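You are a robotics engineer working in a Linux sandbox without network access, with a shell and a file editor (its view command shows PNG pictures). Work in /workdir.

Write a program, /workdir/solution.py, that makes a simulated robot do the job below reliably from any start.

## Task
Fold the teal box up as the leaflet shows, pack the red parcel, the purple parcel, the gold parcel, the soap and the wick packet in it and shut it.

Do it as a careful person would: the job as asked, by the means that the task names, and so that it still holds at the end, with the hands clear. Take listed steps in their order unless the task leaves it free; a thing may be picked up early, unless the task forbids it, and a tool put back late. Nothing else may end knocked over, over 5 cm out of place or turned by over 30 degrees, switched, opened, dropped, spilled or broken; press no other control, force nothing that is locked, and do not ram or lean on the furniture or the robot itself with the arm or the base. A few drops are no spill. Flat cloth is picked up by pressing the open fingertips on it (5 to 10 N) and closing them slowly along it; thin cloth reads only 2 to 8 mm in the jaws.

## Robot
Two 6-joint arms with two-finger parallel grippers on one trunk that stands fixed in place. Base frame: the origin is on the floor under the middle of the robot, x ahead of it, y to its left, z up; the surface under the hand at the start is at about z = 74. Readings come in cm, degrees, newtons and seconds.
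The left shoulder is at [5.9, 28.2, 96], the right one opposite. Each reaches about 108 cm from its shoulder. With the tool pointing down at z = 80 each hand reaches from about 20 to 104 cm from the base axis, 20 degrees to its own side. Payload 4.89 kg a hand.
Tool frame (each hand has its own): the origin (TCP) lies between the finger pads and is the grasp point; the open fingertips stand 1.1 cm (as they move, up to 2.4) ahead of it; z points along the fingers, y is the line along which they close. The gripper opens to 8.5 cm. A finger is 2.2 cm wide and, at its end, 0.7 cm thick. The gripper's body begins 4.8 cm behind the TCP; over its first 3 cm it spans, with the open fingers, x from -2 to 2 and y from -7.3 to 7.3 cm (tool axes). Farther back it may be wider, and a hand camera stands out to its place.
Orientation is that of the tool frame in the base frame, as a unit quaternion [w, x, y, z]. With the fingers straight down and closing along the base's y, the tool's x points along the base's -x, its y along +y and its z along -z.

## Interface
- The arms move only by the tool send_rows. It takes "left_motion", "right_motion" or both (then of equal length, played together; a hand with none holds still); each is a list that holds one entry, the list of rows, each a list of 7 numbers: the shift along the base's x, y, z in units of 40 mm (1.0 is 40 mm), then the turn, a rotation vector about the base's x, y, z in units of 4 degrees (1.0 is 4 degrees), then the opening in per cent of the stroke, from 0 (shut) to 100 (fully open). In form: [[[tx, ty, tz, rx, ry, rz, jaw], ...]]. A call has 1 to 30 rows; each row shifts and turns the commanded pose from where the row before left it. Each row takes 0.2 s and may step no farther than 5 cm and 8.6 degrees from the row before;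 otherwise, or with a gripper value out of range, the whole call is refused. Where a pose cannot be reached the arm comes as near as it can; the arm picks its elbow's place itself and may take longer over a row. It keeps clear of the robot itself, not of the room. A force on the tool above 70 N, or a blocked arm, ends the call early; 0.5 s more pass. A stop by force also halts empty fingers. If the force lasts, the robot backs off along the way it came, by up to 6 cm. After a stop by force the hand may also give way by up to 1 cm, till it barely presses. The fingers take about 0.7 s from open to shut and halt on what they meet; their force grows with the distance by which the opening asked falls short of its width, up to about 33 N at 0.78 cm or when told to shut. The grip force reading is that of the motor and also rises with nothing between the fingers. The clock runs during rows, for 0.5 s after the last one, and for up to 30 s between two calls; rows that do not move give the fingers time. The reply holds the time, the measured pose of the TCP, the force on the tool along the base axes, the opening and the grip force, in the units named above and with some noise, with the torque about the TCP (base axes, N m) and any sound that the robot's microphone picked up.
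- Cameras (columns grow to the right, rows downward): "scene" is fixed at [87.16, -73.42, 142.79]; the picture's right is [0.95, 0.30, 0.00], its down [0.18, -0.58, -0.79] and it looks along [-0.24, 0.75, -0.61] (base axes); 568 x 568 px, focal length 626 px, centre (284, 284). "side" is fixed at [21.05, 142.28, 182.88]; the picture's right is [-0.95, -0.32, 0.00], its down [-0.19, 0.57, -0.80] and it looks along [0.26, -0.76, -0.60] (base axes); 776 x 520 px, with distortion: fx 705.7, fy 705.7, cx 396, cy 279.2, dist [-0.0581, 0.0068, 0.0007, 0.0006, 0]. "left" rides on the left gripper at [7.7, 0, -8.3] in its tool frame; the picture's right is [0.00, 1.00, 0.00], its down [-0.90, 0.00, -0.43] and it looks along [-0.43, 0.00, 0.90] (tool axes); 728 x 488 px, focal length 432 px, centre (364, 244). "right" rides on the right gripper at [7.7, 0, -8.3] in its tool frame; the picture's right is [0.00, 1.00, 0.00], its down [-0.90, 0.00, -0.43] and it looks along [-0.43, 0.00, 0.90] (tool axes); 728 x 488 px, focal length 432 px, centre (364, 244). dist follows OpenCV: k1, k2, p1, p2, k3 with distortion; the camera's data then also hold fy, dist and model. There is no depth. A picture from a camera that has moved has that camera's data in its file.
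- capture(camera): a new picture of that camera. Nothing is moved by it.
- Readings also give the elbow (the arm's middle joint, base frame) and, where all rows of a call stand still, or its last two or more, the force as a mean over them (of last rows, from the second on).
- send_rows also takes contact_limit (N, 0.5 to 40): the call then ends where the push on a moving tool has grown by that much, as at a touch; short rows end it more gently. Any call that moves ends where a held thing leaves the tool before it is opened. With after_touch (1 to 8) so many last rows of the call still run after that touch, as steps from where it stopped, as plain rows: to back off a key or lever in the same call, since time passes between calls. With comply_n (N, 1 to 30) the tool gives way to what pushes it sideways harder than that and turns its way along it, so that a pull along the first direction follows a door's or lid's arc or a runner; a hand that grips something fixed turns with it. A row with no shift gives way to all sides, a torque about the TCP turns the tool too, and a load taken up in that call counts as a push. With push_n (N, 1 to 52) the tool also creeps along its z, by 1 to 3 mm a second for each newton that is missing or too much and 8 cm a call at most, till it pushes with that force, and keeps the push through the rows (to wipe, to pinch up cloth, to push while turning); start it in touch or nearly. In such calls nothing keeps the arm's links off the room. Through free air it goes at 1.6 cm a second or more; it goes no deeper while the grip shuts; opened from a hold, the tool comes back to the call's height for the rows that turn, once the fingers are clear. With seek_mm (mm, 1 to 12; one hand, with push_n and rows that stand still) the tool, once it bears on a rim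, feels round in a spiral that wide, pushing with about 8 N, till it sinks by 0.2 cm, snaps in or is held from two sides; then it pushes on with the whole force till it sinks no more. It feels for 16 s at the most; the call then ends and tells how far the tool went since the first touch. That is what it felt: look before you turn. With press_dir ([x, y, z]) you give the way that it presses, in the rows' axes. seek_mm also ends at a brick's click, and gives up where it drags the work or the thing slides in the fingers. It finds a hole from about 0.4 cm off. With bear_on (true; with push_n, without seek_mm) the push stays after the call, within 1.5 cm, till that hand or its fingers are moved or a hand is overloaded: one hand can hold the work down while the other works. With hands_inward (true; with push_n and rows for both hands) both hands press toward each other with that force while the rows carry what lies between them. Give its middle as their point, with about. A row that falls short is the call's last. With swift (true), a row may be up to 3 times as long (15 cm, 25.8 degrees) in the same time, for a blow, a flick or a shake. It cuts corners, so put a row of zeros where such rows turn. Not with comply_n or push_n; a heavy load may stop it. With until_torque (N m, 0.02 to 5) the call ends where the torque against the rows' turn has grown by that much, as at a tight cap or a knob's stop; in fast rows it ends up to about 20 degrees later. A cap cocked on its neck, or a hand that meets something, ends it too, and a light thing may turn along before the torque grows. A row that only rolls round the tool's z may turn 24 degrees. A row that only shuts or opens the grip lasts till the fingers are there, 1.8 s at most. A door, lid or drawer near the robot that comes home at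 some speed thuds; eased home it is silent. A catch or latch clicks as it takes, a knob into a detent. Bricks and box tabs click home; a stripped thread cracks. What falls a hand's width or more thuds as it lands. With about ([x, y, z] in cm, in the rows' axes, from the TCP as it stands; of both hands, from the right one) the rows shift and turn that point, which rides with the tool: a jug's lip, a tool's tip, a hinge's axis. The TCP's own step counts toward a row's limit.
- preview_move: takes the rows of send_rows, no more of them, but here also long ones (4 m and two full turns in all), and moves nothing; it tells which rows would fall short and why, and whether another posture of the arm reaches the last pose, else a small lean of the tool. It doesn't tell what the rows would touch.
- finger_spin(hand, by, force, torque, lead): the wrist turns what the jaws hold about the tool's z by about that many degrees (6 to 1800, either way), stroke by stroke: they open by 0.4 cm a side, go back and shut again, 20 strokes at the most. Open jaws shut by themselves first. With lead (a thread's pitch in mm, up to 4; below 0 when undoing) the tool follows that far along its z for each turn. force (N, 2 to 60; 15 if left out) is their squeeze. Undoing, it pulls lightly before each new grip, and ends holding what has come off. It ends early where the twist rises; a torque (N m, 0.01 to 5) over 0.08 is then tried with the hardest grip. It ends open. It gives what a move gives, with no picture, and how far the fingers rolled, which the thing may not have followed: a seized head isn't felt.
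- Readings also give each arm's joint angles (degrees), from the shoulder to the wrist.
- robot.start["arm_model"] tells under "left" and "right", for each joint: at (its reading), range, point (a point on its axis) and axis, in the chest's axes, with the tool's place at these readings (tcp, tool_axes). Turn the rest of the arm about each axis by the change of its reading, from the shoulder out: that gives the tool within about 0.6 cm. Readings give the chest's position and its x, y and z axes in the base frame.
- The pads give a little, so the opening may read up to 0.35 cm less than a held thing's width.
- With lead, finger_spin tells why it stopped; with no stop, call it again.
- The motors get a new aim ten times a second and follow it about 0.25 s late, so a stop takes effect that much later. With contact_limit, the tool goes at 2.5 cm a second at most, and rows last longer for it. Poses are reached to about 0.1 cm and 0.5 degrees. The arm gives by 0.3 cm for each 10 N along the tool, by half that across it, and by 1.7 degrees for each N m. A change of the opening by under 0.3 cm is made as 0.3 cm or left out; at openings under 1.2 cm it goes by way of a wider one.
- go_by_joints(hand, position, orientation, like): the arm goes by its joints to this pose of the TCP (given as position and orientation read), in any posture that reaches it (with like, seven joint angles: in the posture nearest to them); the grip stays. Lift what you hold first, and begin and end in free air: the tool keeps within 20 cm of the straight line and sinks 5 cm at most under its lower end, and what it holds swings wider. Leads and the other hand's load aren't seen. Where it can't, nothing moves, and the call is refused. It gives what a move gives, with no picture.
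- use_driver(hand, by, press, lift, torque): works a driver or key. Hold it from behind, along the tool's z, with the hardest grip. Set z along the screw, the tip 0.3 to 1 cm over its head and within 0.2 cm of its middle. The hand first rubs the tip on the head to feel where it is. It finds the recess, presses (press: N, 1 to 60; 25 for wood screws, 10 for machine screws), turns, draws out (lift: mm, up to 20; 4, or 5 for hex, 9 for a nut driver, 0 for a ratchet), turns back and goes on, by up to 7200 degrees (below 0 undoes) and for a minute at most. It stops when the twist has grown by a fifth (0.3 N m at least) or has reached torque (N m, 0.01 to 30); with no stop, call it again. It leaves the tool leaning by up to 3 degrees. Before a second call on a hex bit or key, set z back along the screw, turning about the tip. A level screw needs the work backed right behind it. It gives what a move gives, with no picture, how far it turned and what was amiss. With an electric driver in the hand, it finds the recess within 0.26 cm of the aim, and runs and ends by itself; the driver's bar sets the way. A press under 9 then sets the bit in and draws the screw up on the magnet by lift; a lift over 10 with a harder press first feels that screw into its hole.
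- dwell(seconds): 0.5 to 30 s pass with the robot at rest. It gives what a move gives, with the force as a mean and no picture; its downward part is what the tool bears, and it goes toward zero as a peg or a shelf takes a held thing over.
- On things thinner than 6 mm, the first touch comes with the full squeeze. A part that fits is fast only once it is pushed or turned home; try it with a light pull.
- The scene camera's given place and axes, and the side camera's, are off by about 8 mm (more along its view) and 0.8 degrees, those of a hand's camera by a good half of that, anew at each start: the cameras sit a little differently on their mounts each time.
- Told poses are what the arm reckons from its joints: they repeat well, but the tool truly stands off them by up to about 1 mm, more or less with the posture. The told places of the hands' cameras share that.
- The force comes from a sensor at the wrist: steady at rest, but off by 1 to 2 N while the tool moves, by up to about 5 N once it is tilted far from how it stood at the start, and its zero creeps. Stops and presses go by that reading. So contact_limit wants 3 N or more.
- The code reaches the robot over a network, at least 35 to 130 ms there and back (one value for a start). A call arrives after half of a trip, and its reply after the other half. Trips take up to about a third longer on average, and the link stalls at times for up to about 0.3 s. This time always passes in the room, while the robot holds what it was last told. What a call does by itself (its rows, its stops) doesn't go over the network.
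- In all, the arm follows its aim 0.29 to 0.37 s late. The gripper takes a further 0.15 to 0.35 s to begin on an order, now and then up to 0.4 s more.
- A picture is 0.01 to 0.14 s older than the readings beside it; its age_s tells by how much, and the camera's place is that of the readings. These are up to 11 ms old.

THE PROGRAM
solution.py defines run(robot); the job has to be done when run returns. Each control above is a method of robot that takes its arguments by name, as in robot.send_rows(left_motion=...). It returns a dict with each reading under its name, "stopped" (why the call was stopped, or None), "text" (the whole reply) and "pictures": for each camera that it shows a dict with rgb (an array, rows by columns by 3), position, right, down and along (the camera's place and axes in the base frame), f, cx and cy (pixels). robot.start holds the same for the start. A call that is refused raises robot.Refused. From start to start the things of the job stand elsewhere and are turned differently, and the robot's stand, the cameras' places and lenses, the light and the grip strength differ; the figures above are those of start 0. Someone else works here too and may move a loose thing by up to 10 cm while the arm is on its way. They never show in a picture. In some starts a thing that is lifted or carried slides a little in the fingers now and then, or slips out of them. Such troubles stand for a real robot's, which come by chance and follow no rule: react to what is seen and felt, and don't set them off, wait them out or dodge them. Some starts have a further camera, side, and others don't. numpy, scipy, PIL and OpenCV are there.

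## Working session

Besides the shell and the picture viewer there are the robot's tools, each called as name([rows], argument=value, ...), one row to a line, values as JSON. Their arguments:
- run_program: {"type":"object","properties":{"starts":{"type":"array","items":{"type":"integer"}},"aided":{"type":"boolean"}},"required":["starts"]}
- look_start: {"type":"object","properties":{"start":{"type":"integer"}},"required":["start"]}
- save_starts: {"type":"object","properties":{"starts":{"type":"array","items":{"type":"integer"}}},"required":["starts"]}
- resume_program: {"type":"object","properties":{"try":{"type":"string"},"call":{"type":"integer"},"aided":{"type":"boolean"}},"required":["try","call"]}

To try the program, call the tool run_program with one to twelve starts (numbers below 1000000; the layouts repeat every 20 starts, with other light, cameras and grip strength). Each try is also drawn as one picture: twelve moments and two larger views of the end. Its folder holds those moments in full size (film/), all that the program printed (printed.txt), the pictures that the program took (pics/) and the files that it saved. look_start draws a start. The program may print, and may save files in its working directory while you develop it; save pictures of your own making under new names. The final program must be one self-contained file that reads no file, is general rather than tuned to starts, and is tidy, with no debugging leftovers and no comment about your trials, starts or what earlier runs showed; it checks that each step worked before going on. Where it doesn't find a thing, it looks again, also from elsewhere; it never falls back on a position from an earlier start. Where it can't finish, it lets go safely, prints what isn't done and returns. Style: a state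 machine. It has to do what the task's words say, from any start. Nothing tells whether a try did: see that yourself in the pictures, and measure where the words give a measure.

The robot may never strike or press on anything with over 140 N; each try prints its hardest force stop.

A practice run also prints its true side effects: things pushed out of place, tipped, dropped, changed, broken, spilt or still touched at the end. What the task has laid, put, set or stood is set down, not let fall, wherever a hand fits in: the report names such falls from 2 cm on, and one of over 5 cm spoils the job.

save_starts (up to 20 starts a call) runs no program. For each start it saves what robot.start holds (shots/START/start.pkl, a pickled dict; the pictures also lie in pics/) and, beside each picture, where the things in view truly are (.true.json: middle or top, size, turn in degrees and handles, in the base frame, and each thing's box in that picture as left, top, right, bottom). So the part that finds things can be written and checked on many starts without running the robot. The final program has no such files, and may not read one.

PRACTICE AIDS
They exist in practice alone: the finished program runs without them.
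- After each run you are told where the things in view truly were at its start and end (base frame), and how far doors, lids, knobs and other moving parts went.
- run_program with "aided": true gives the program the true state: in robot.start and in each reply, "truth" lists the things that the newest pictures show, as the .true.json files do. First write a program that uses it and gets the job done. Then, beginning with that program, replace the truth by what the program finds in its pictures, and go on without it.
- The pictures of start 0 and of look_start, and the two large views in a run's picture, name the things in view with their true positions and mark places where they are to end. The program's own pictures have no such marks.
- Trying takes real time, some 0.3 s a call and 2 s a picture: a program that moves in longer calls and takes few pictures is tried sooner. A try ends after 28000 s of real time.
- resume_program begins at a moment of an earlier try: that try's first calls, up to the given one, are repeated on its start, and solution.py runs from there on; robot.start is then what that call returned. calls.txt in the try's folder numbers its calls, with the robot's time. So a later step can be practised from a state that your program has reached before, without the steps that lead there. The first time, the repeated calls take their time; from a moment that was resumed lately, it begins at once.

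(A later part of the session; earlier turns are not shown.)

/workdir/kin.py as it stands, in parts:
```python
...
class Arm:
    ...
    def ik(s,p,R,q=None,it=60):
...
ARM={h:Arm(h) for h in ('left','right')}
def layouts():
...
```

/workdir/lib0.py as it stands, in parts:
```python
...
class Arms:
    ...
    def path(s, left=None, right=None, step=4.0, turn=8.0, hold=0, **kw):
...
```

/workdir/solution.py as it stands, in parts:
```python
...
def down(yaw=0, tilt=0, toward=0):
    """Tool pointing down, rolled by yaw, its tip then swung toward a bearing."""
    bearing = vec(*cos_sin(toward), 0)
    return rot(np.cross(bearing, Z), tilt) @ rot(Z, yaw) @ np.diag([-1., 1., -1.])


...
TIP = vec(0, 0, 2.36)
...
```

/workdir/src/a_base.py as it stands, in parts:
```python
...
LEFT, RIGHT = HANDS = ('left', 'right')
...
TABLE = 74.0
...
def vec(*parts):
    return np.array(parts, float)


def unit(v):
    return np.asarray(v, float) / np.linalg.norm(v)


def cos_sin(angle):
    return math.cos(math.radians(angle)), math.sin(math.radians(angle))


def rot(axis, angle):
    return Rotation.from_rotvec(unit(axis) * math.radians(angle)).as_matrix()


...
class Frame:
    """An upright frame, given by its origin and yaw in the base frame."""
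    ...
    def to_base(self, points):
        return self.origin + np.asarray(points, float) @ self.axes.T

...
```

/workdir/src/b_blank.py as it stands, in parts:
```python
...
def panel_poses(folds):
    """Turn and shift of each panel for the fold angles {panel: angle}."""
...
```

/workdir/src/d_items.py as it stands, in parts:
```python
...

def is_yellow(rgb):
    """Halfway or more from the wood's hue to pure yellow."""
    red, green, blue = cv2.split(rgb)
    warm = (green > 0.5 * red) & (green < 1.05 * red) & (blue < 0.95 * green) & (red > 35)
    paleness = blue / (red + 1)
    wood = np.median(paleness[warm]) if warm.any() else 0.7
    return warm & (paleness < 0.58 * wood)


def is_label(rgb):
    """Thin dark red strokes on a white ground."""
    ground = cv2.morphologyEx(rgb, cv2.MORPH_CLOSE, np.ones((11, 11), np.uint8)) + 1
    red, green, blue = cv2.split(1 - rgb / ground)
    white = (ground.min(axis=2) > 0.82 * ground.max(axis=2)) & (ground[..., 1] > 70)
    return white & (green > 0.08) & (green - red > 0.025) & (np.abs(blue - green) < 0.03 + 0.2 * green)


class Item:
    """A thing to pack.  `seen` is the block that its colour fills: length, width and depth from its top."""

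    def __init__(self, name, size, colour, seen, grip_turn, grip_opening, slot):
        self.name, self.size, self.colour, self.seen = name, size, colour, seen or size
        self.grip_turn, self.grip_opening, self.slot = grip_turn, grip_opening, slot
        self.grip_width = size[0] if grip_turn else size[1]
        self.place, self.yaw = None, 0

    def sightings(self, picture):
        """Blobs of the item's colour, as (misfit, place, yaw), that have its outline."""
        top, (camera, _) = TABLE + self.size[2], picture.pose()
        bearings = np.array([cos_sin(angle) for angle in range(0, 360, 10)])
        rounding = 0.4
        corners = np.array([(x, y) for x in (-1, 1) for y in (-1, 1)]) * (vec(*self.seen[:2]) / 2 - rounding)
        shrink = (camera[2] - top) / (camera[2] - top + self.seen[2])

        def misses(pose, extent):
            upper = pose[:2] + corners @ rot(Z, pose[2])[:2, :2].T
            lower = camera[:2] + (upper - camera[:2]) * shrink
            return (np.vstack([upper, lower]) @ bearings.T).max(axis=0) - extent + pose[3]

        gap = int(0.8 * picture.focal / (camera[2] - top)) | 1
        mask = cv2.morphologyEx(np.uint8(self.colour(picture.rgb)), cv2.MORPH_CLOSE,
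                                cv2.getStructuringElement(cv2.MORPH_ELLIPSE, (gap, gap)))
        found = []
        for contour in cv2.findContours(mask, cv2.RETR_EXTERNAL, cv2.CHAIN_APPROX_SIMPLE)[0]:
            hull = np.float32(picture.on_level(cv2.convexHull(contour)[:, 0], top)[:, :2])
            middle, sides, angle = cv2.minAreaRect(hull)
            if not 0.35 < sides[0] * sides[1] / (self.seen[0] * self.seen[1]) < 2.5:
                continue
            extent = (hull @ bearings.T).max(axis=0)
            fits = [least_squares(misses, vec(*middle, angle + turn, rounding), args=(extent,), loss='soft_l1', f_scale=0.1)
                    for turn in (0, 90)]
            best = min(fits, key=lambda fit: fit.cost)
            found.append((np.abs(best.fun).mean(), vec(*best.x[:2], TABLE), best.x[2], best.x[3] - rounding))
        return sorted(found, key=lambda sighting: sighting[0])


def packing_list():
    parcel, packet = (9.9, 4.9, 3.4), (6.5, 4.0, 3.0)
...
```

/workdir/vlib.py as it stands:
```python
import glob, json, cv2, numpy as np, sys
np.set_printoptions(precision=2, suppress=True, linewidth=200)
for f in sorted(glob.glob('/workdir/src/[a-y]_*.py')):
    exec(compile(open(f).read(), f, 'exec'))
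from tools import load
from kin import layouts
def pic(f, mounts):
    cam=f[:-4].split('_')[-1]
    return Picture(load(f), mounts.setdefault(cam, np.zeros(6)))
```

View /workdir/tmp/s.png

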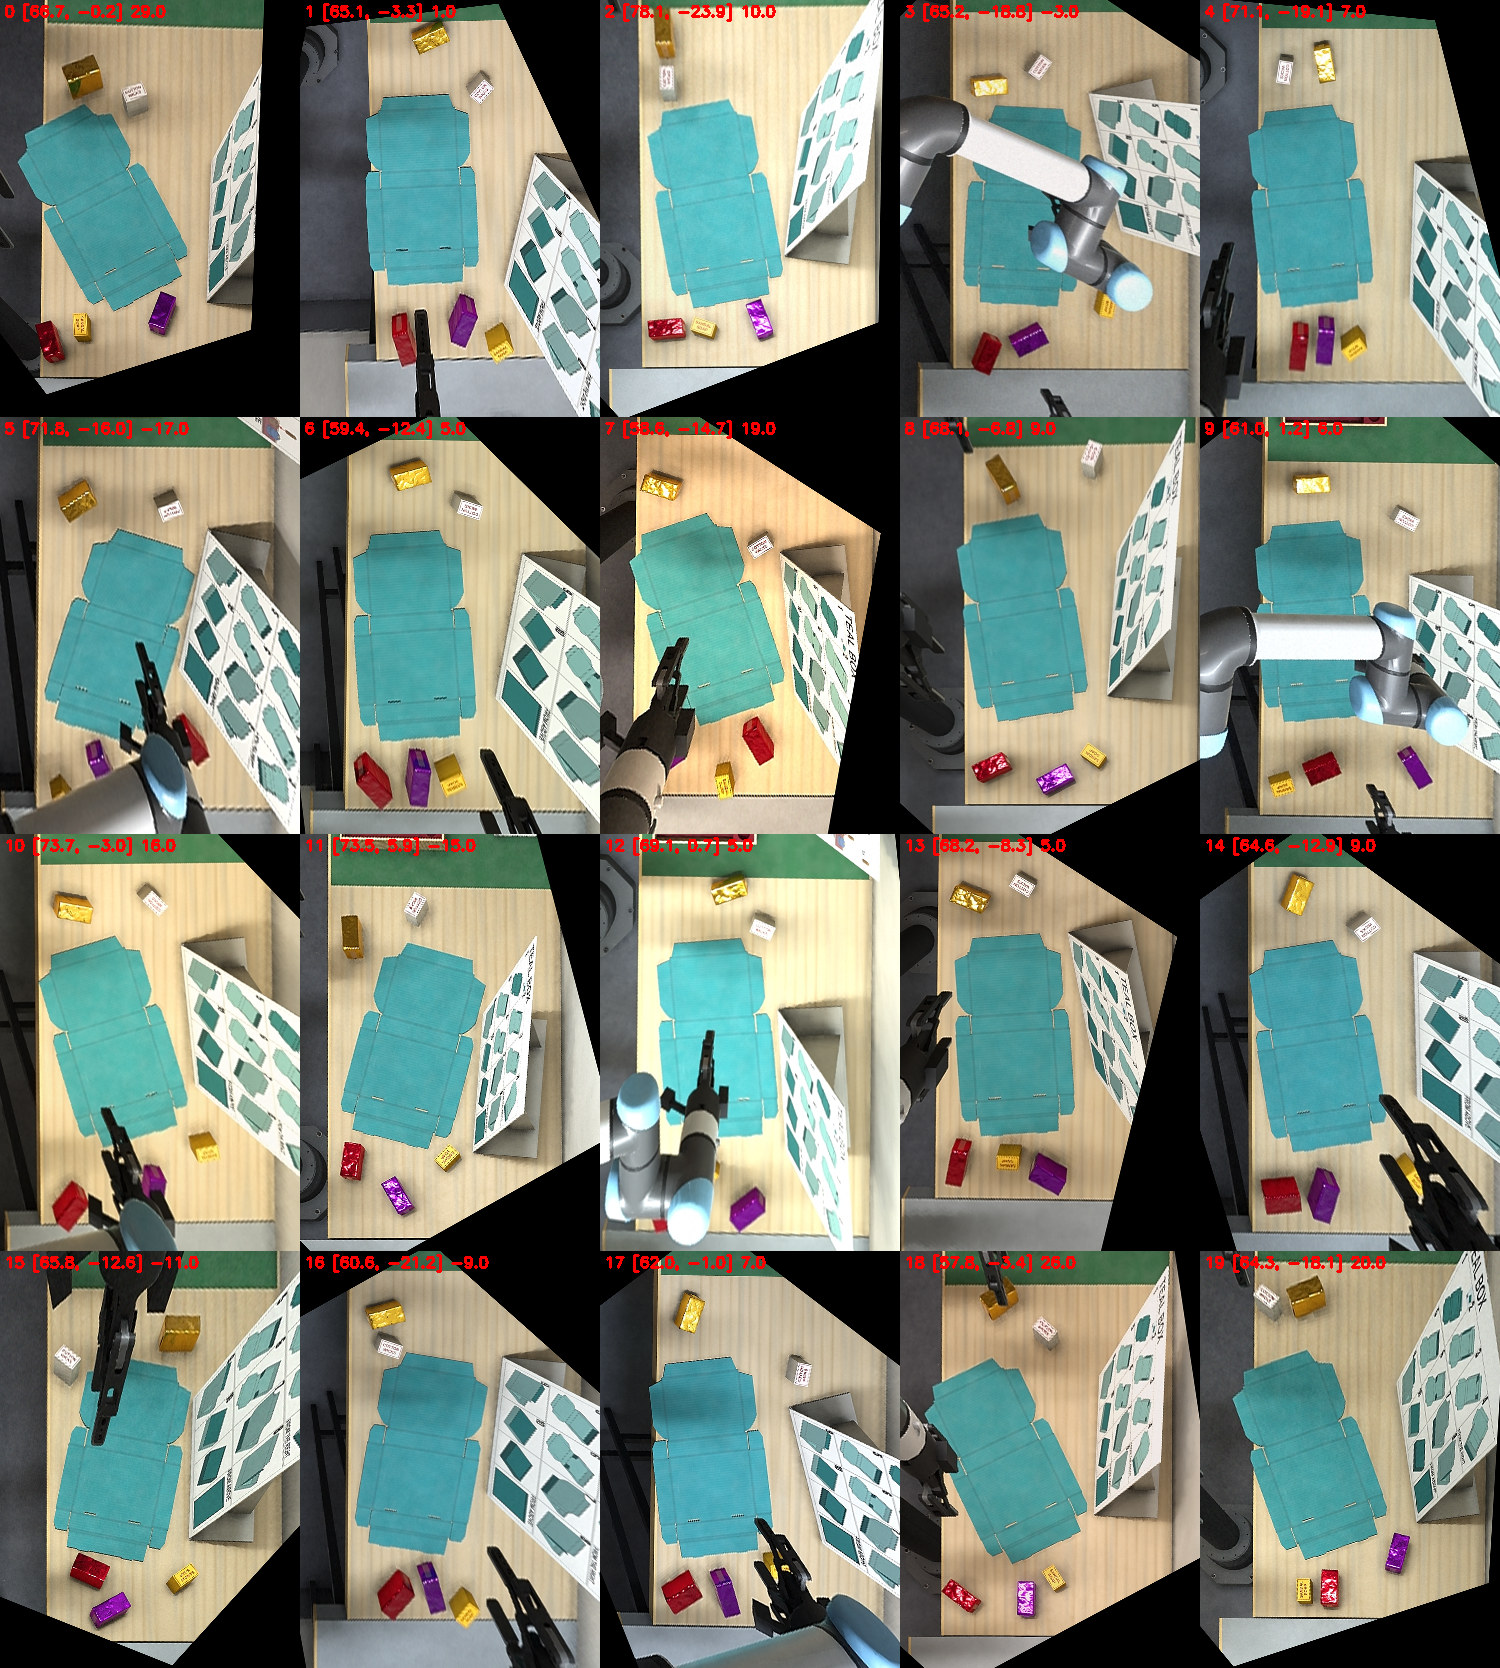

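```bash
cd /workdir
cat > src/c_vision.py <<'E'


# ----------------------------------------------------------------------- seeing

def is_teal(rgb):
    red, green, blue = cv2.split(rgb)
    return (red < 0.7 * green) & (blue > 0.8 * green) & (blue < 1.22 * green) & (green - red > 12)


def warm_tones(rgb):
    """Yellow to white pixels, how pale each is, and how pale the wood is."""
    red, green, blue = cv2.split(rgb)
    warm = (green > 0.5 * red) & (green < 1.05 * red) & (blue < 0.95 * green) & (red > 35)
    paleness = blue / (red + 1)
    return warm, paleness, np.median(paleness[warm]) if warm.any() else 0.7


def is_wood(rgb):
    warm, paleness, wood = warm_tones(rgb)
    return warm & (paleness > 0.65 * wood) & (paleness < (1 + wood) / 2)


class Picture:
    """A picture and its camera; `mount` is the shift and turn by which the camera's told place is off."""

    def __init__(self, data, mount):
        self.rgb = cv2.GaussianBlur(np.asarray(data['rgb'], np.float32), (0, 0), 0.8)
        self.position = np.array(data['position'], float)
        self.axes = np.array([data['right'], data['down'], data['along']], float)
        self.focal, self.centre, self.mount = data['f'], vec(data['cx'], data['cy']) - 0.5, mount
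        self.size = self.rgb.shape[:2]
        self.teal, self.wood = is_teal(self.rgb), is_wood(self.rgb)
        self.votes = np.where(self.teal, 1, np.where(self.wood, -1, -0.2)).astype(np.float32)

    def pose(self):
        turn = Rotation.from_rotvec(self.mount[3:], degrees=True).as_matrix()
        return self.position + self.mount[:3] @ self.axes, turn.T @ self.axes

    def project(self, points):
        position, axes = self.pose()
        local = (points - position) @ axes.T
        return self.centre + self.focal * local[..., :2] / np.maximum(local[..., 2:], 1)

    def on_level(self, pixels, height):
        """Where the rays through the pixels reach that height."""
        position, axes = self.pose()
        flat = (np.asarray(pixels, float) - self.centre) / self.focal
        rays = flat @ axes[:2] + axes[2]
        return position + rays * (height - position[2]) / np.minimum(rays[..., 2:], -0.05)

    def shows(self, pixels, margin):
        return np.all((pixels >= margin) & (pixels < vec(*self.size[::-1]) - margin), axis=-1)


def sample(image, pixels):
    """The image's values at a table of pixels; zero outside it."""
    pixels = np.asarray(pixels, np.float32)
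    return cv2.remap(np.asarray(image, np.float32), pixels[..., 0], pixels[..., 1], cv2.INTER_LINEAR)


def rim_points(spacing=0.5):
    """Pairs of points, low and high, along the rims of all panels: panel, place, and the way the rim runs."""
    points = []
    for name, panel in PANELS.items():
        for start, end in zip(panel.outline, np.roll(panel.outline, -1, axis=0)):
            count = int(np.linalg.norm(end - start) / spacing)
            points += [(name, [*(start + (end - start) * (k + 0.5) / count), height], [*unit(end - start), 0])
                       for k in range(count) for height in (0, CARD)]
    return map(np.array, zip(*points))


def face_points(spacing=2.3):
    """Points spread evenly over all panels: panel and place."""
    points = [(name, (u, v, CARD)) for name, panel in PANELS.items()
              for u in np.arange(-7, 8) * spacing for v in np.arange(-20, 39, spacing)
              if cv2.pointPolygonTest(np.float32(panel.outline), (u, v), False) > 0]
    return map(np.array, zip(*points))


RIM_PANELS, RIM_PLACES, RIM_WAYS = rim_points()
FACE_PANELS, FACE_PLACES = face_points()


class Box:
    """Where the box stands and how far its panels are folded."""

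    def __init__(self, x, y):
        self.values = {'x': x, 'y': y, 'yaw': 0.0, **dict.fromkeys(PANELS, 0.0)}

    def frame(self):
        return Frame((self.values['x'], self.values['y'], TABLE), self.values['yaw'])

    def folded(self, names, points):
        """Box-frame places of points that are given on the flat blank."""
        folded = np.zeros_like(points)
        for name, (turn, shift) in panel_poses(self.values).items():
            folded[names == name] = points[names == name] @ turn.T + shift
        return folded

    def corners(self, heights=(0, CARD / 2, CARD)):
        """Base-frame corners of every panel, layer by layer."""
        frame, poses = self.frame(), panel_poses(self.values)
        return [frame.to_base(np.insert(panel.outline, 2, height, axis=1) @ poses[name][0].T + poses[name][1])
                for name, panel in PANELS.items() for height in heights]

    def silhouette(self, picture):
        mask = np.zeros(picture.size, np.uint8)
        for corners in self.corners():
            cv2.fillPoly(mask, [np.int32(np.round(picture.project(corners) * 8))], 1, shift=3)
        return cv2.morphologyEx(mask, cv2.MORPH_CLOSE, np.ones((3, 3), np.uint8))

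    def search(self, pictures, span, swing):
        """Shift and turn the box, by up to span and swing, to where it covers the most teal."""
        faces = self.folded(FACE_PANELS, FACE_PLACES)
        for span, step, swing, turn in ((span, 2, swing, 6), (3, 0.6, 6, 1.5)):
            steps = np.arange(-span, span + 0.1, step)
            origins = self.frame().origin + np.array([(x, y, 0) for x in steps for y in steps])
            options = []
            for yaw in self.values['yaw'] + np.arange(-swing, swing + 0.1, turn):
                points = origins[:, None] + faces @ rot(Z, yaw).T
                scores = sum(sample(picture.votes, picture.project(points)).sum(axis=1) for picture in pictures)
                options.append((scores.max(), *origins[scores.argmax()][:2], yaw))
            self.values.update(zip(('x', 'y', 'yaw'), max(options)[1:]))

    def scan(self, pictures, name):
        """Set one fold to the angle at which the box covers the most teal; if in doubt, leave it."""
        def score(angle):
            self.values[name] = angle
            cover = sum(np.sum(self.silhouette(picture) * picture.votes) for picture in pictures)
            return cover - 6 * abs(angle - expected)

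        expected = self.values[name]
        self.values[name] = max([expected, *range(0, 121, 10)], key=score)

    def outline_matches(self, picture, reach):
        """Rim points on the silhouette, their normals, the teal edges along these, and how many are in view."""
        frame = self.frame()
        pixels = picture.project(frame.to_base(self.folded(RIM_PANELS, RIM_PLACES)))
        ways = picture.project(frame.to_base(self.folded(RIM_PANELS, RIM_PLACES + 0.1 * RIM_WAYS))) - pixels
        normals = ways[:, ::-1] * (1, -1) / (np.linalg.norm(ways, axis=1, keepdims=True) + 1e-9)

        def along(image, offsets):
            return sample(image, pixels[:, None] + normals[:, None] * offsets[..., None])

        silhouette = self.silhouette(picture)
        normals *= np.where(np.diff(along(silhouette, vec(-3, 3))) > 0, -1, 1)
        cover = along(silhouette, vec(-6, -3, 2.5, 5, 8))
        twins = pixels.reshape(-1, 2, 2)[:, ::-1].reshape(-1, 2)
        outermost = np.sum((pixels - twins) * normals, axis=1) >= 0
        hidden = along(picture.teal | picture.wood, vec(-6, -4)).max(axis=1) < 0.5
        in_view = (np.all(cover[:, :2] > 0.9, axis=1) & np.all(cover[:, 2:] < 0.1, axis=1)
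                   & outermost & ~hidden & picture.shows(pixels, 8))

        offsets = np.arange(-reach - 4, reach + 5.0)
        runs = np.lib.stride_tricks.sliding_window_view(along(picture.teal, offsets) > 0.5, 8, axis=1)
        ends = np.where(runs[..., :4].all(axis=2) & ~runs[..., 4:].any(axis=2), offsets[3:-4] + 0.5, np.inf)
        nearest = ends[np.arange(len(ends)), np.abs(ends).argmin(axis=1)]
        found = in_view & np.isfinite(nearest)
        nearest = np.where(found, nearest, 0)

        colours = along(picture.rgb, nearest[:, None] + np.arange(-4, 5.0))
        contrast = colours[:, :1] - colours[:, -1:]
        inside = np.sum((colours - colours[:, -1:]) * contrast, axis=2) / (np.sum(contrast ** 2, axis=2) + 1e-6)
        edges = pixels + normals * (nearest + np.clip(inside, 0, 1).sum(axis=1) - 4.5)[:, None]
        return found, normals[found], edges[found], in_view.sum()

    def fit(self, pictures, folds=(), mounts=()):
        """Move the box, those folds and those mounts till the outline lies on the teal edges; give the share that does."""
        def misses(state):
            self.values.update(zip(names, state))
            for mount, part in zip(mounts, state[len(names):].reshape(-1, 6)):
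                mount[:] = part
            places = self.frame().to_base(self.folded(RIM_PANELS, RIM_PLACES))
            return np.concatenate([np.sum((picture.project(places[found]) - edges) * normals, axis=1)
                                   for picture, (found, normals, edges, _) in zip(pictures, matches)])

        names = ['x', 'y', 'yaw', *folds]
        state = np.concatenate([[self.values[name] for name in names], *mounts])
        expected = np.concatenate([state[:len(names)], np.zeros(6 * len(mounts))])
        stiffness = 1 / vec(0.6, 0.6, 1.5, *[5] * len(folds), *[0.5] * 6 * len(mounts)) ** 2
        for reach in (24, 14, 8, 5, 4):
            matches = [self.outline_matches(picture, reach) for picture in pictures]
            for _ in range(3):
                miss = misses(state)
                slopes = np.array([misses(state + nudge) - miss for nudge in 0.01 * np.eye(len(state))]) / 0.01
                weighted = slopes * 0.2 / (1 + (4 * miss / reach) ** 2) ** 2
                state = state - np.linalg.solve(weighted @ slopes.T + np.diag(stiffness),
                                                weighted @ miss + stiffness * (state - expected))
            miss = misses(state)
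        return np.sum(np.abs(miss) < 2.5) / max(60, sum(match[3] for match in matches))
E
python3 - <<'E'
s=open('/workdir/src/d_items.py').read()
a=s.index('def is_yellow'); b=s.index('def is_label')
s=s[:a]+'''def is_yellow(rgb):
    warm, paleness, wood = warm_tones(rgb)
    return warm & (paleness < 0.58 * wood)


'''+s[b:]
s=s[:s.index('class Item')]+'''class Item:
    """A thing to pack.  `shown` is the block that its colour fills: length, width, and depth from its top."""

    def __init__(self, name, size, colour, slot, squeezed, by_ends=False, shown=None):
        self.name, self.size, self.colour, self.shown = name, size, colour, shown or size
        self.slot, self.squeezed, self.by_ends = vec(*slot, CARD), squeezed, by_ends
        self.width = size[0] if by_ends else size[1]
        self.place, self.yaw = None, 0

    def sightings(self, picture, level=0):
        """Blobs of the item's colour as (misfit, place, yaw), if it stands that far above the table."""
        top, (camera, _) = TABLE + level + self.size[2], picture.pose()
        bearings = np.array([cos_sin(angle) for angle in range(0, 360, 10)])
        rounding = 0.4
        corners = np.array([(x, y) for x in (-1, 1) for y in (-1, 1)]) * (vec(*self.shown[:2]) / 2 - rounding)
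        shrink = (camera[2] - top) / (camera[2] - top + self.shown[2])

        def misses(pose, extent):
            x, y, yaw, swell = pose
            upper = (x, y) + corners @ rot(Z, yaw)[:2, :2].T
            lower = camera[:2] + (upper - camera[:2]) * shrink
            return (np.vstack([upper, lower]) @ bearings.T).max(axis=0) + rounding + swell - extent

        gap = int(0.8 * picture.focal / (camera[2] - top)) | 1
        mask = cv2.morphologyEx(np.uint8(self.colour(picture.rgb)), cv2.MORPH_CLOSE,
                                cv2.getStructuringElement(cv2.MORPH_ELLIPSE, (gap, gap)))
        found = []
        for contour in cv2.findContours(mask, cv2.RETR_EXTERNAL, cv2.CHAIN_APPROX_SIMPLE)[0]:
            hull = np.float32(picture.on_level(cv2.convexHull(contour)[:, 0], top)[:, :2])
            middle, sides, angle = cv2.minAreaRect(hull)
            if 0.35 < sides[0] * sides[1] / (self.shown[0] * self.shown[1]) < 2.5:
                extent = (hull @ bearings.T).max(axis=0)
                best = min((least_squares(misses, vec(*middle, angle + turn, 0), args=(extent,), loss='soft_l1',
                                          f_scale=0.1) for turn in (0, 90)), key=lambda fit: fit.cost)
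                x, y, yaw, swell = best.x
                found.append((np.abs(best.fun).mean() + 0.3 * max(0, abs(swell) - 0.2), vec(x, y, TABLE + level), yaw))
        return found

    def footprint(self):
        return Frame(self.place, self.yaw).to_base(
            np.array([(-1, -1, 0), (1, -1, 0), (1, 1, 0), (-1, 1, 0)]) * self.size / 2)


def packing_list():
    parcel, packet = (9.8, 4.8, 3.4), (6.5, 4.0, 3.0)
    return [Item('red parcel', parcel, is_red, (7, -2.15), 4.72),
            Item('purple parcel', parcel, is_purple, (0, -2.15), 4.72),
            Item('gold parcel', parcel, is_yellow, (-7, -2.15), 4.72),
            Item('soap', packet, is_yellow, (4.5, 5.85), 6.3, by_ends=True),
            Item('wick packet', packet, is_label, (-4.5, 5.85), 6.2, by_ends=True, shown=(6.15, 3.65, 0))]
'''
open('/workdir/src/d_items.py','w').write(s)
E
cat > src/e_room.py <<'E'


# ------------------------------------------------------------ room on the table

SHOULDERS = {LEFT: vec(6, 42), RIGHT: vec(6, -42)}
WRIST, REACH = 26, 88.5


def overreach(hand, tips, turn):
    """By how much the wrist would lie beyond the arm's easy reach, for fingertips near the table (base frame)."""
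    return np.linalg.norm((tips - WRIST * turn[:, 2])[..., :2] - SHOULDERS[hand], axis=-1) - REACH


class Room:
    """A plan of the table: where it is, and what stands on it besides the things of the job."""

    CORNER, CELL, SHAPE = vec(10, -110), 0.5, (440, 260)

    def __init__(self, pictures, box, items):
        rows, columns = np.indices(self.SHAPE)
        points = np.dstack([*(self.CORNER[:, None, None] + self.CELL * np.array([columns, rows])),
                            np.full(self.SHAPE, TABLE)])
        wood = np.any([sample(picture.wood, picture.project(points)) > 0.9 for picture in pictures], axis=0)
        own = self.drawn(box.corners() + [item.footprint() for item in items])
        free = np.uint8(wood | (self.distances(own) < 1.6))
        _, parts = cv2.connectedComponents(cv2.morphologyEx(free, cv2.MORPH_OPEN, np.ones((7, 7), np.uint8)))
        column, row = np.int32(self.cells(box.frame().origin))
        bare = cv2.morphologyEx(np.uint8(wood & (parts == parts[row, column])), cv2.MORPH_OPEN, np.ones((3, 3), np.uint8))
        table = cv2.fillConvexPoly(np.zeros(self.SHAPE, np.uint8), cv2.convexHull(cv2.findNonZero(bare)), 1)
        self.inland = self.distances(table == 0)
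        self.fixtures = cv2.morphologyEx(np.uint8((self.inland > 4) & (free == 0)), cv2.MORPH_OPEN,
                                         np.ones((3, 3), np.uint8)) > 0

    def cells(self, points):
        return (points[..., :2] - self.CORNER) / self.CELL

    def drawn(self, outlines):
        mask = np.zeros(self.SHAPE, np.uint8)
        for outline in outlines:
            cv2.fillPoly(mask, [np.int32(np.round(self.cells(outline)))], 1)
        return mask > 0

    def distances(self, mask):
        return cv2.distanceTransform(np.uint8(~mask), cv2.DIST_L2, 5) * self.CELL

    def best_shift(self, box, items, stages):
        """The shift of the box (base frame) that best gives the stages, the first above all, their reach and room."""
        frame, steps = box.frame(), np.arange(-12, 12.1, 1)
        shifts = np.array([(x, y, 0) for x in steps for y in steps])
        clearance = self.distances(self.fixtures | self.drawn([item.footprint() for item in items]))

        def least(plan, points, share=1.0):
            return sample(plan, self.cells(frame.to_base(points) + share * shifts[:, None])).min(axis=1)

        cost = 0.06 * np.linalg.norm(shifts, axis=1) + 0.15 * shifts.any(axis=1)
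        rim = box.folded(RIM_PANELS, RIM_PLACES)[::6]
        for share in (0.25, 0.5, 0.75, 1.0):
            cost += 2 * np.maximum(0, 1.5 - least(clearance, rim[rim[:, 2] < 4], share))
        for stage, weight in zip(stages, (1, 0.3, 0.3)):
            for hand, u, v, turn in stage['reach']:
                cost += weight * np.maximum(0, overreach(hand, frame.to_base((u, v, 0)) + shifts, frame.axes @ turn))
            for start, end in stage['room']:
                cost += weight * 0.7 * np.maximum(0, 3.5 - least(clearance, np.linspace((*start, 0), (*end, 0), 8)))
            cost += weight * np.maximum(0, 4 - least(self.inland, np.array([(*spot, 0) for spot in stage['support']])))
        return shifts[cost.argmin()]
E
cat > tmp/room.py <<'E'
import sys,time; sys.path.insert(0,'.')
from vlib import *
L=layouts(); ims=[]
for s in (22,25,31,38):
    M={}
    fs=[f for f in sorted(glob.glob(f'runs/033_start{s}/pics/0*.png')) if f.endswith(('left.png','right.png')) and '/000_' not in f][:6]
    P=[pic(f,M) for f in fs]
    t=time.time(); B=Box(68,0); B.search(P[:2],36,60); print(s,L[s%20]['teal box']['centre'],L[s%20]['teal box']['yaw'],[round(B.values[k],1) for k in ('x','y','yaw')],time.time()-t)
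    print(B.fit(P[:2],(),list(M.values())),B.fit(P,(),list(M.values())),[round(B.values[k],2) for k in ('x','y','yaw')])
    items=packing_list()
    for it in items:
        S=sorted((x for p in P for x in it.sightings(p)),key=lambda x:x[0]); m,it.place,it.yaw=S[0]
        print('  ',it.name,round(m,2),np.linalg.norm(it.place[:2]-L[s%20][it.name]['centre'][:2]).round(2),[round(x[0],2) for x in S if np.linalg.norm(x[1]-it.place)>3][:1])
    R=Room(P,B,items)
    im=np.zeros((*R.SHAPE,3),np.uint8); im[R.inland>0]=(120,180,220); im[R.drawn(B.corners())]=(160,160,0); im[R.fixtures]=(0,0,255); im[R.drawn([i.footprint() for i in items])]=(255,0,255)
    ims.append(im[::-1])
cv2.imwrite('tmp/s.png',cv2.resize(np.hstack(ims),None,fx=1.5,fy=1.5))
E
python3 tmp/room.py
```

```text
22 [78.1, -23.9, 74.1] 10.0 [np.float64(77.4), np.float64(-23.4), np.float64(10.5)] 1.4832978248596191
0.9766355140186916 0.949685534591195 [np.float64(78.12), np.float64(-23.9), np.float64(9.98)]
   red parcel 0.03 0.07 []
   purple parcel 0.09 0.09 []
   gold parcel 0.05 0.15 [np.float64(0.7)]
   soap 0.03 0.1 [np.float64(0.37)]
   wick packet 0.02 0.03 [np.float64(0.82)]
25 [71.8, -16.0, 74.1] -17.0 [np.float64(72.0), np.float64(-16.0), np.float64(-15.0)] 1.593759536743164
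0.975051975051975 0.9787798408488063 [np.float64(71.73), np.float64(-15.79), np.float64(-16.65)]
   red parcel 0.65 1.22 [np.float64(1.06)]
   purple parcel 0.06 0.04 []
   gold parcel 0.05 0.23 [np.float64(0.71)]
   soap 0.02 0.16 [np.float64(0.68)]
   wick packet 0.02 0.31 [np.float64(4.65)]
31 [73.5, 5.9, 74.1] -15.0 [np.float64(74.6), np.float64(6.2), np.float64(-13.5)] 1.5437085628509521
0.9467849223946785 0.969286359530262 [np.float64(73.52), np.float64(5.97), np.float64(-14.67)]
   red parcel 0.02 0.11 []
   purple parcel 0.05 0.12 []
   gold parcel 0.02 0.23 [np.float64(0.68)]
   soap 0.03 0.11 [np.float64(0.67)]
   wick packet 0.09 0.45 [np.float64(0.51)]
38 [57.8, -3.4, 74.1] 26.0 [np.float64(58.0), np.float64(-2.6), np.float64(27.0)] 1.1706798076629639
0.9846153846153847 0.9759152215799615 [np.float64(57.73), np.float64(-3.38), np.float64(25.81)]
   red parcel 0.05 0.2 []
   purple parcel 0.09 0.17 []
   gold parcel 0.02 0.2 [np.float64(0.71)]
   soap 0.03 0.07 [np.float64(0.69)]
   wick packet 0.02 0.22 [np.float64(8.03)]
```

View /workdir/tmp/s.png

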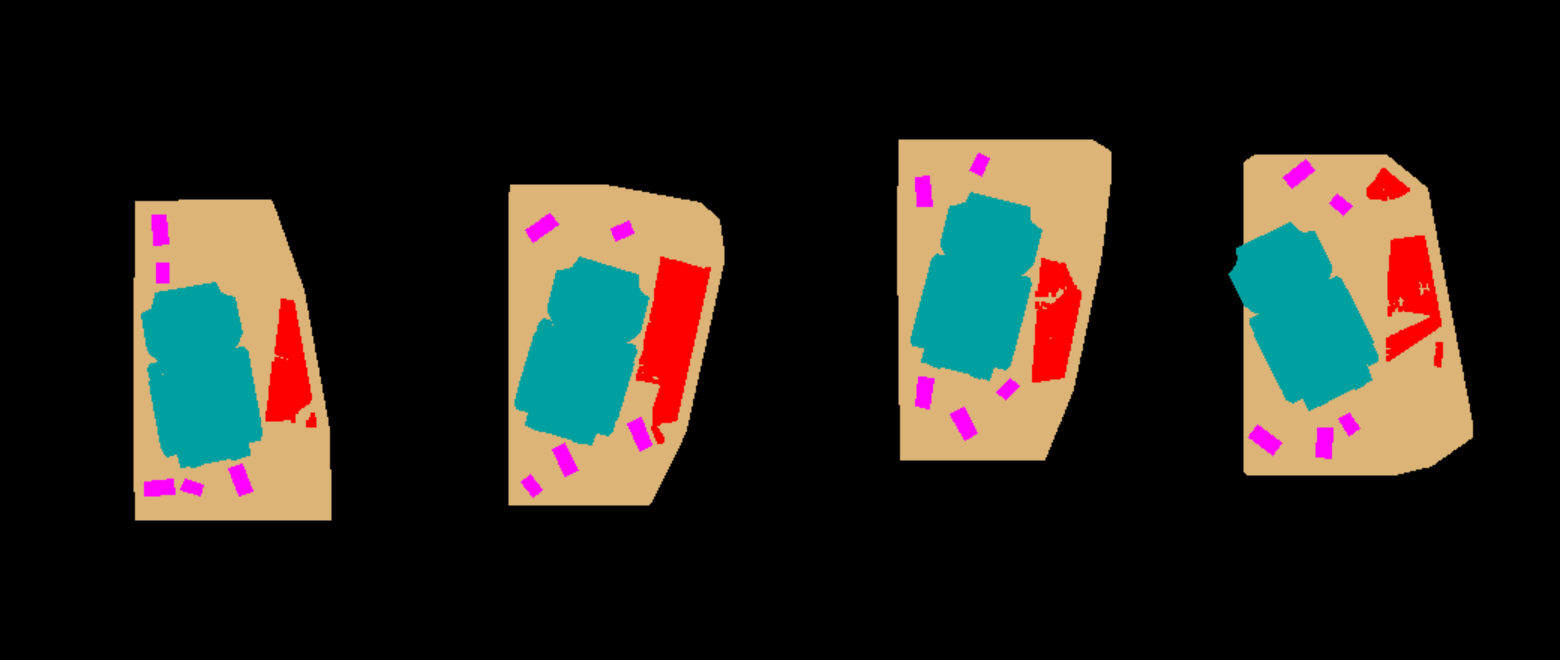

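```bash
cd /workdir && cat > tmp/reach.py <<'E'
import sys; sys.path.insert(0,'.')
from vlib import *
from kin import ARM
A=ARM['right']; print(A.P.round(1))
for tilt,tw in ((0,0),(15,0),(30,0),(30,90),(30,-90),(50,0)):
    out=[]
    for z in (0,10,20,35,45):
        R=down(0,tilt,tw); q=None; best=None
        for d in np.arange(60,115,0.5):
            tip=vec(6+d,-42,74+z); q,e=A.ik(tip-R@TIP,R,q,it=100)
            if e>0.05: break
            best=tip-26*R[:,2]
        w=best-vec(6,-42,96); out.append(f"z{z}: d={d-0.5:.1f} h={np.hypot(*w[:2]):.1f} up={w[2]:.0f} |{np.linalg.norm(w):.1f}|")
    print(tilt,tw,*out)
L=layouts()
for s,T in enumerate(L):
    for n in ('red parcel','purple parcel','soap','gold parcel','wick packet'):
        c=T[n]['centre']; h=1 if n[0] in 'gw' else -1; d=np.hypot(c[0]-6,c[1]-42*h)
        if d>85: print(s,n,c,T[n]['yaw'],round(d,1),round(np.degrees(np.arctan2(c[1]-42*h,c[0]-6))))
E
python3 tmp/reach.py; grep -n "push_n" runs/012_start1/solution.py
```

```text
[[  6.  -42.   96. ]
 [  5.6 -28.2  96. ]
 [  8.7 -41.2 138.4]
 [ 46.  -40.3 126.4]
 [ 45.7 -27.6 126.4]
 [ 55.7 -27.3 116.4]]
0 0 z0: d=92.5 h=92.5 up=4 |92.6| z10: d=91.0 h=91.0 up=14 |92.1| z20: d=88.5 h=88.5 up=24 |91.7| z35: d=82.5 h=82.5 up=39 |91.3| z45: d=76.0 h=76.0 up=49 |90.4|
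15 0 z0: d=99.0 h=92.3 up=3 |92.3| z10: d=98.0 h=91.3 up=13 |92.2| z20: d=96.0 h=89.3 up=23 |92.2| z35: d=90.5 h=83.8 up=38 |92.0| z45: d=85.0 h=78.3 up=48 |91.9|
30 0 z0: d=104.5 h=91.5 up=1 |91.5| z10: d=104.0 h=91.0 up=11 |91.6| z20: d=103.0 h=90.0 up=21 |92.3| z35: d=98.5 h=85.5 up=36 |92.6| z45: d=93.5 h=80.5 up=46 |92.5|
30 90 z0: d=91.5 h=92.4 up=1 |92.4| z10: d=90.5 h=91.4 up=11 |92.0| z20: d=88.0 h=89.0 up=21 |91.3| z35: d=82.0 h=83.0 up=36 |90.3| z45: d=75.5 h=76.6 up=46 |89.1|
30 -90 z0: d=91.5 h=92.4 up=1 |92.4| z10: d=90.5 h=91.4 up=11 |92.0| z20: d=88.5 h=89.4 up=21 |91.8| z35: d=83.0 h=84.0 up=36 |91.2| z45: d=77.5 h=78.6 up=46 |90.8|
50 0 z0: d=108.5 h=88.6 up=-5 |88.7| z10: d=109.0 h=89.1 up=5 |89.2| z20: d=109.0 h=89.1 up=15 |90.3| z35: d=106.0 h=86.1 up=30 |91.1| z45: d=102.5 h=82.6 up=40 |91.6|
5 red parcel [94.2, -35.3, 75.7] 129.0 88.5 4
10 soap [97.5, -24.4, 75.5] -169.0 93.2 11
56:        if s.last['stopped'] or 'push_n' in kw:
90:    A.path(**{h:[(None,)]}, hold=7, push_n=f, bear_on=True, press_dir=[0,0,-1])
136:    A.path(left=[(None,)], hold=7, push_n=10, press_dir=[0,0,-1]); log('press','left','scene')
137:    A.path(left=[(A.cmd('left')+[-3,0,0],)], step=0.4, push_n=10, press_dir=[0,0,-1]); log('drag','left','scene')
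138:    A.path(left=[(A.cmd('left')+[3,0,0],)], step=0.4, push_n=10, press_dir=[0,0,-1]); log('drag','left','scene')
139:    A.path(left=[(None,)], hold=7, push_n=30, bear_on=True, press_dir=[0,0,-1])
```

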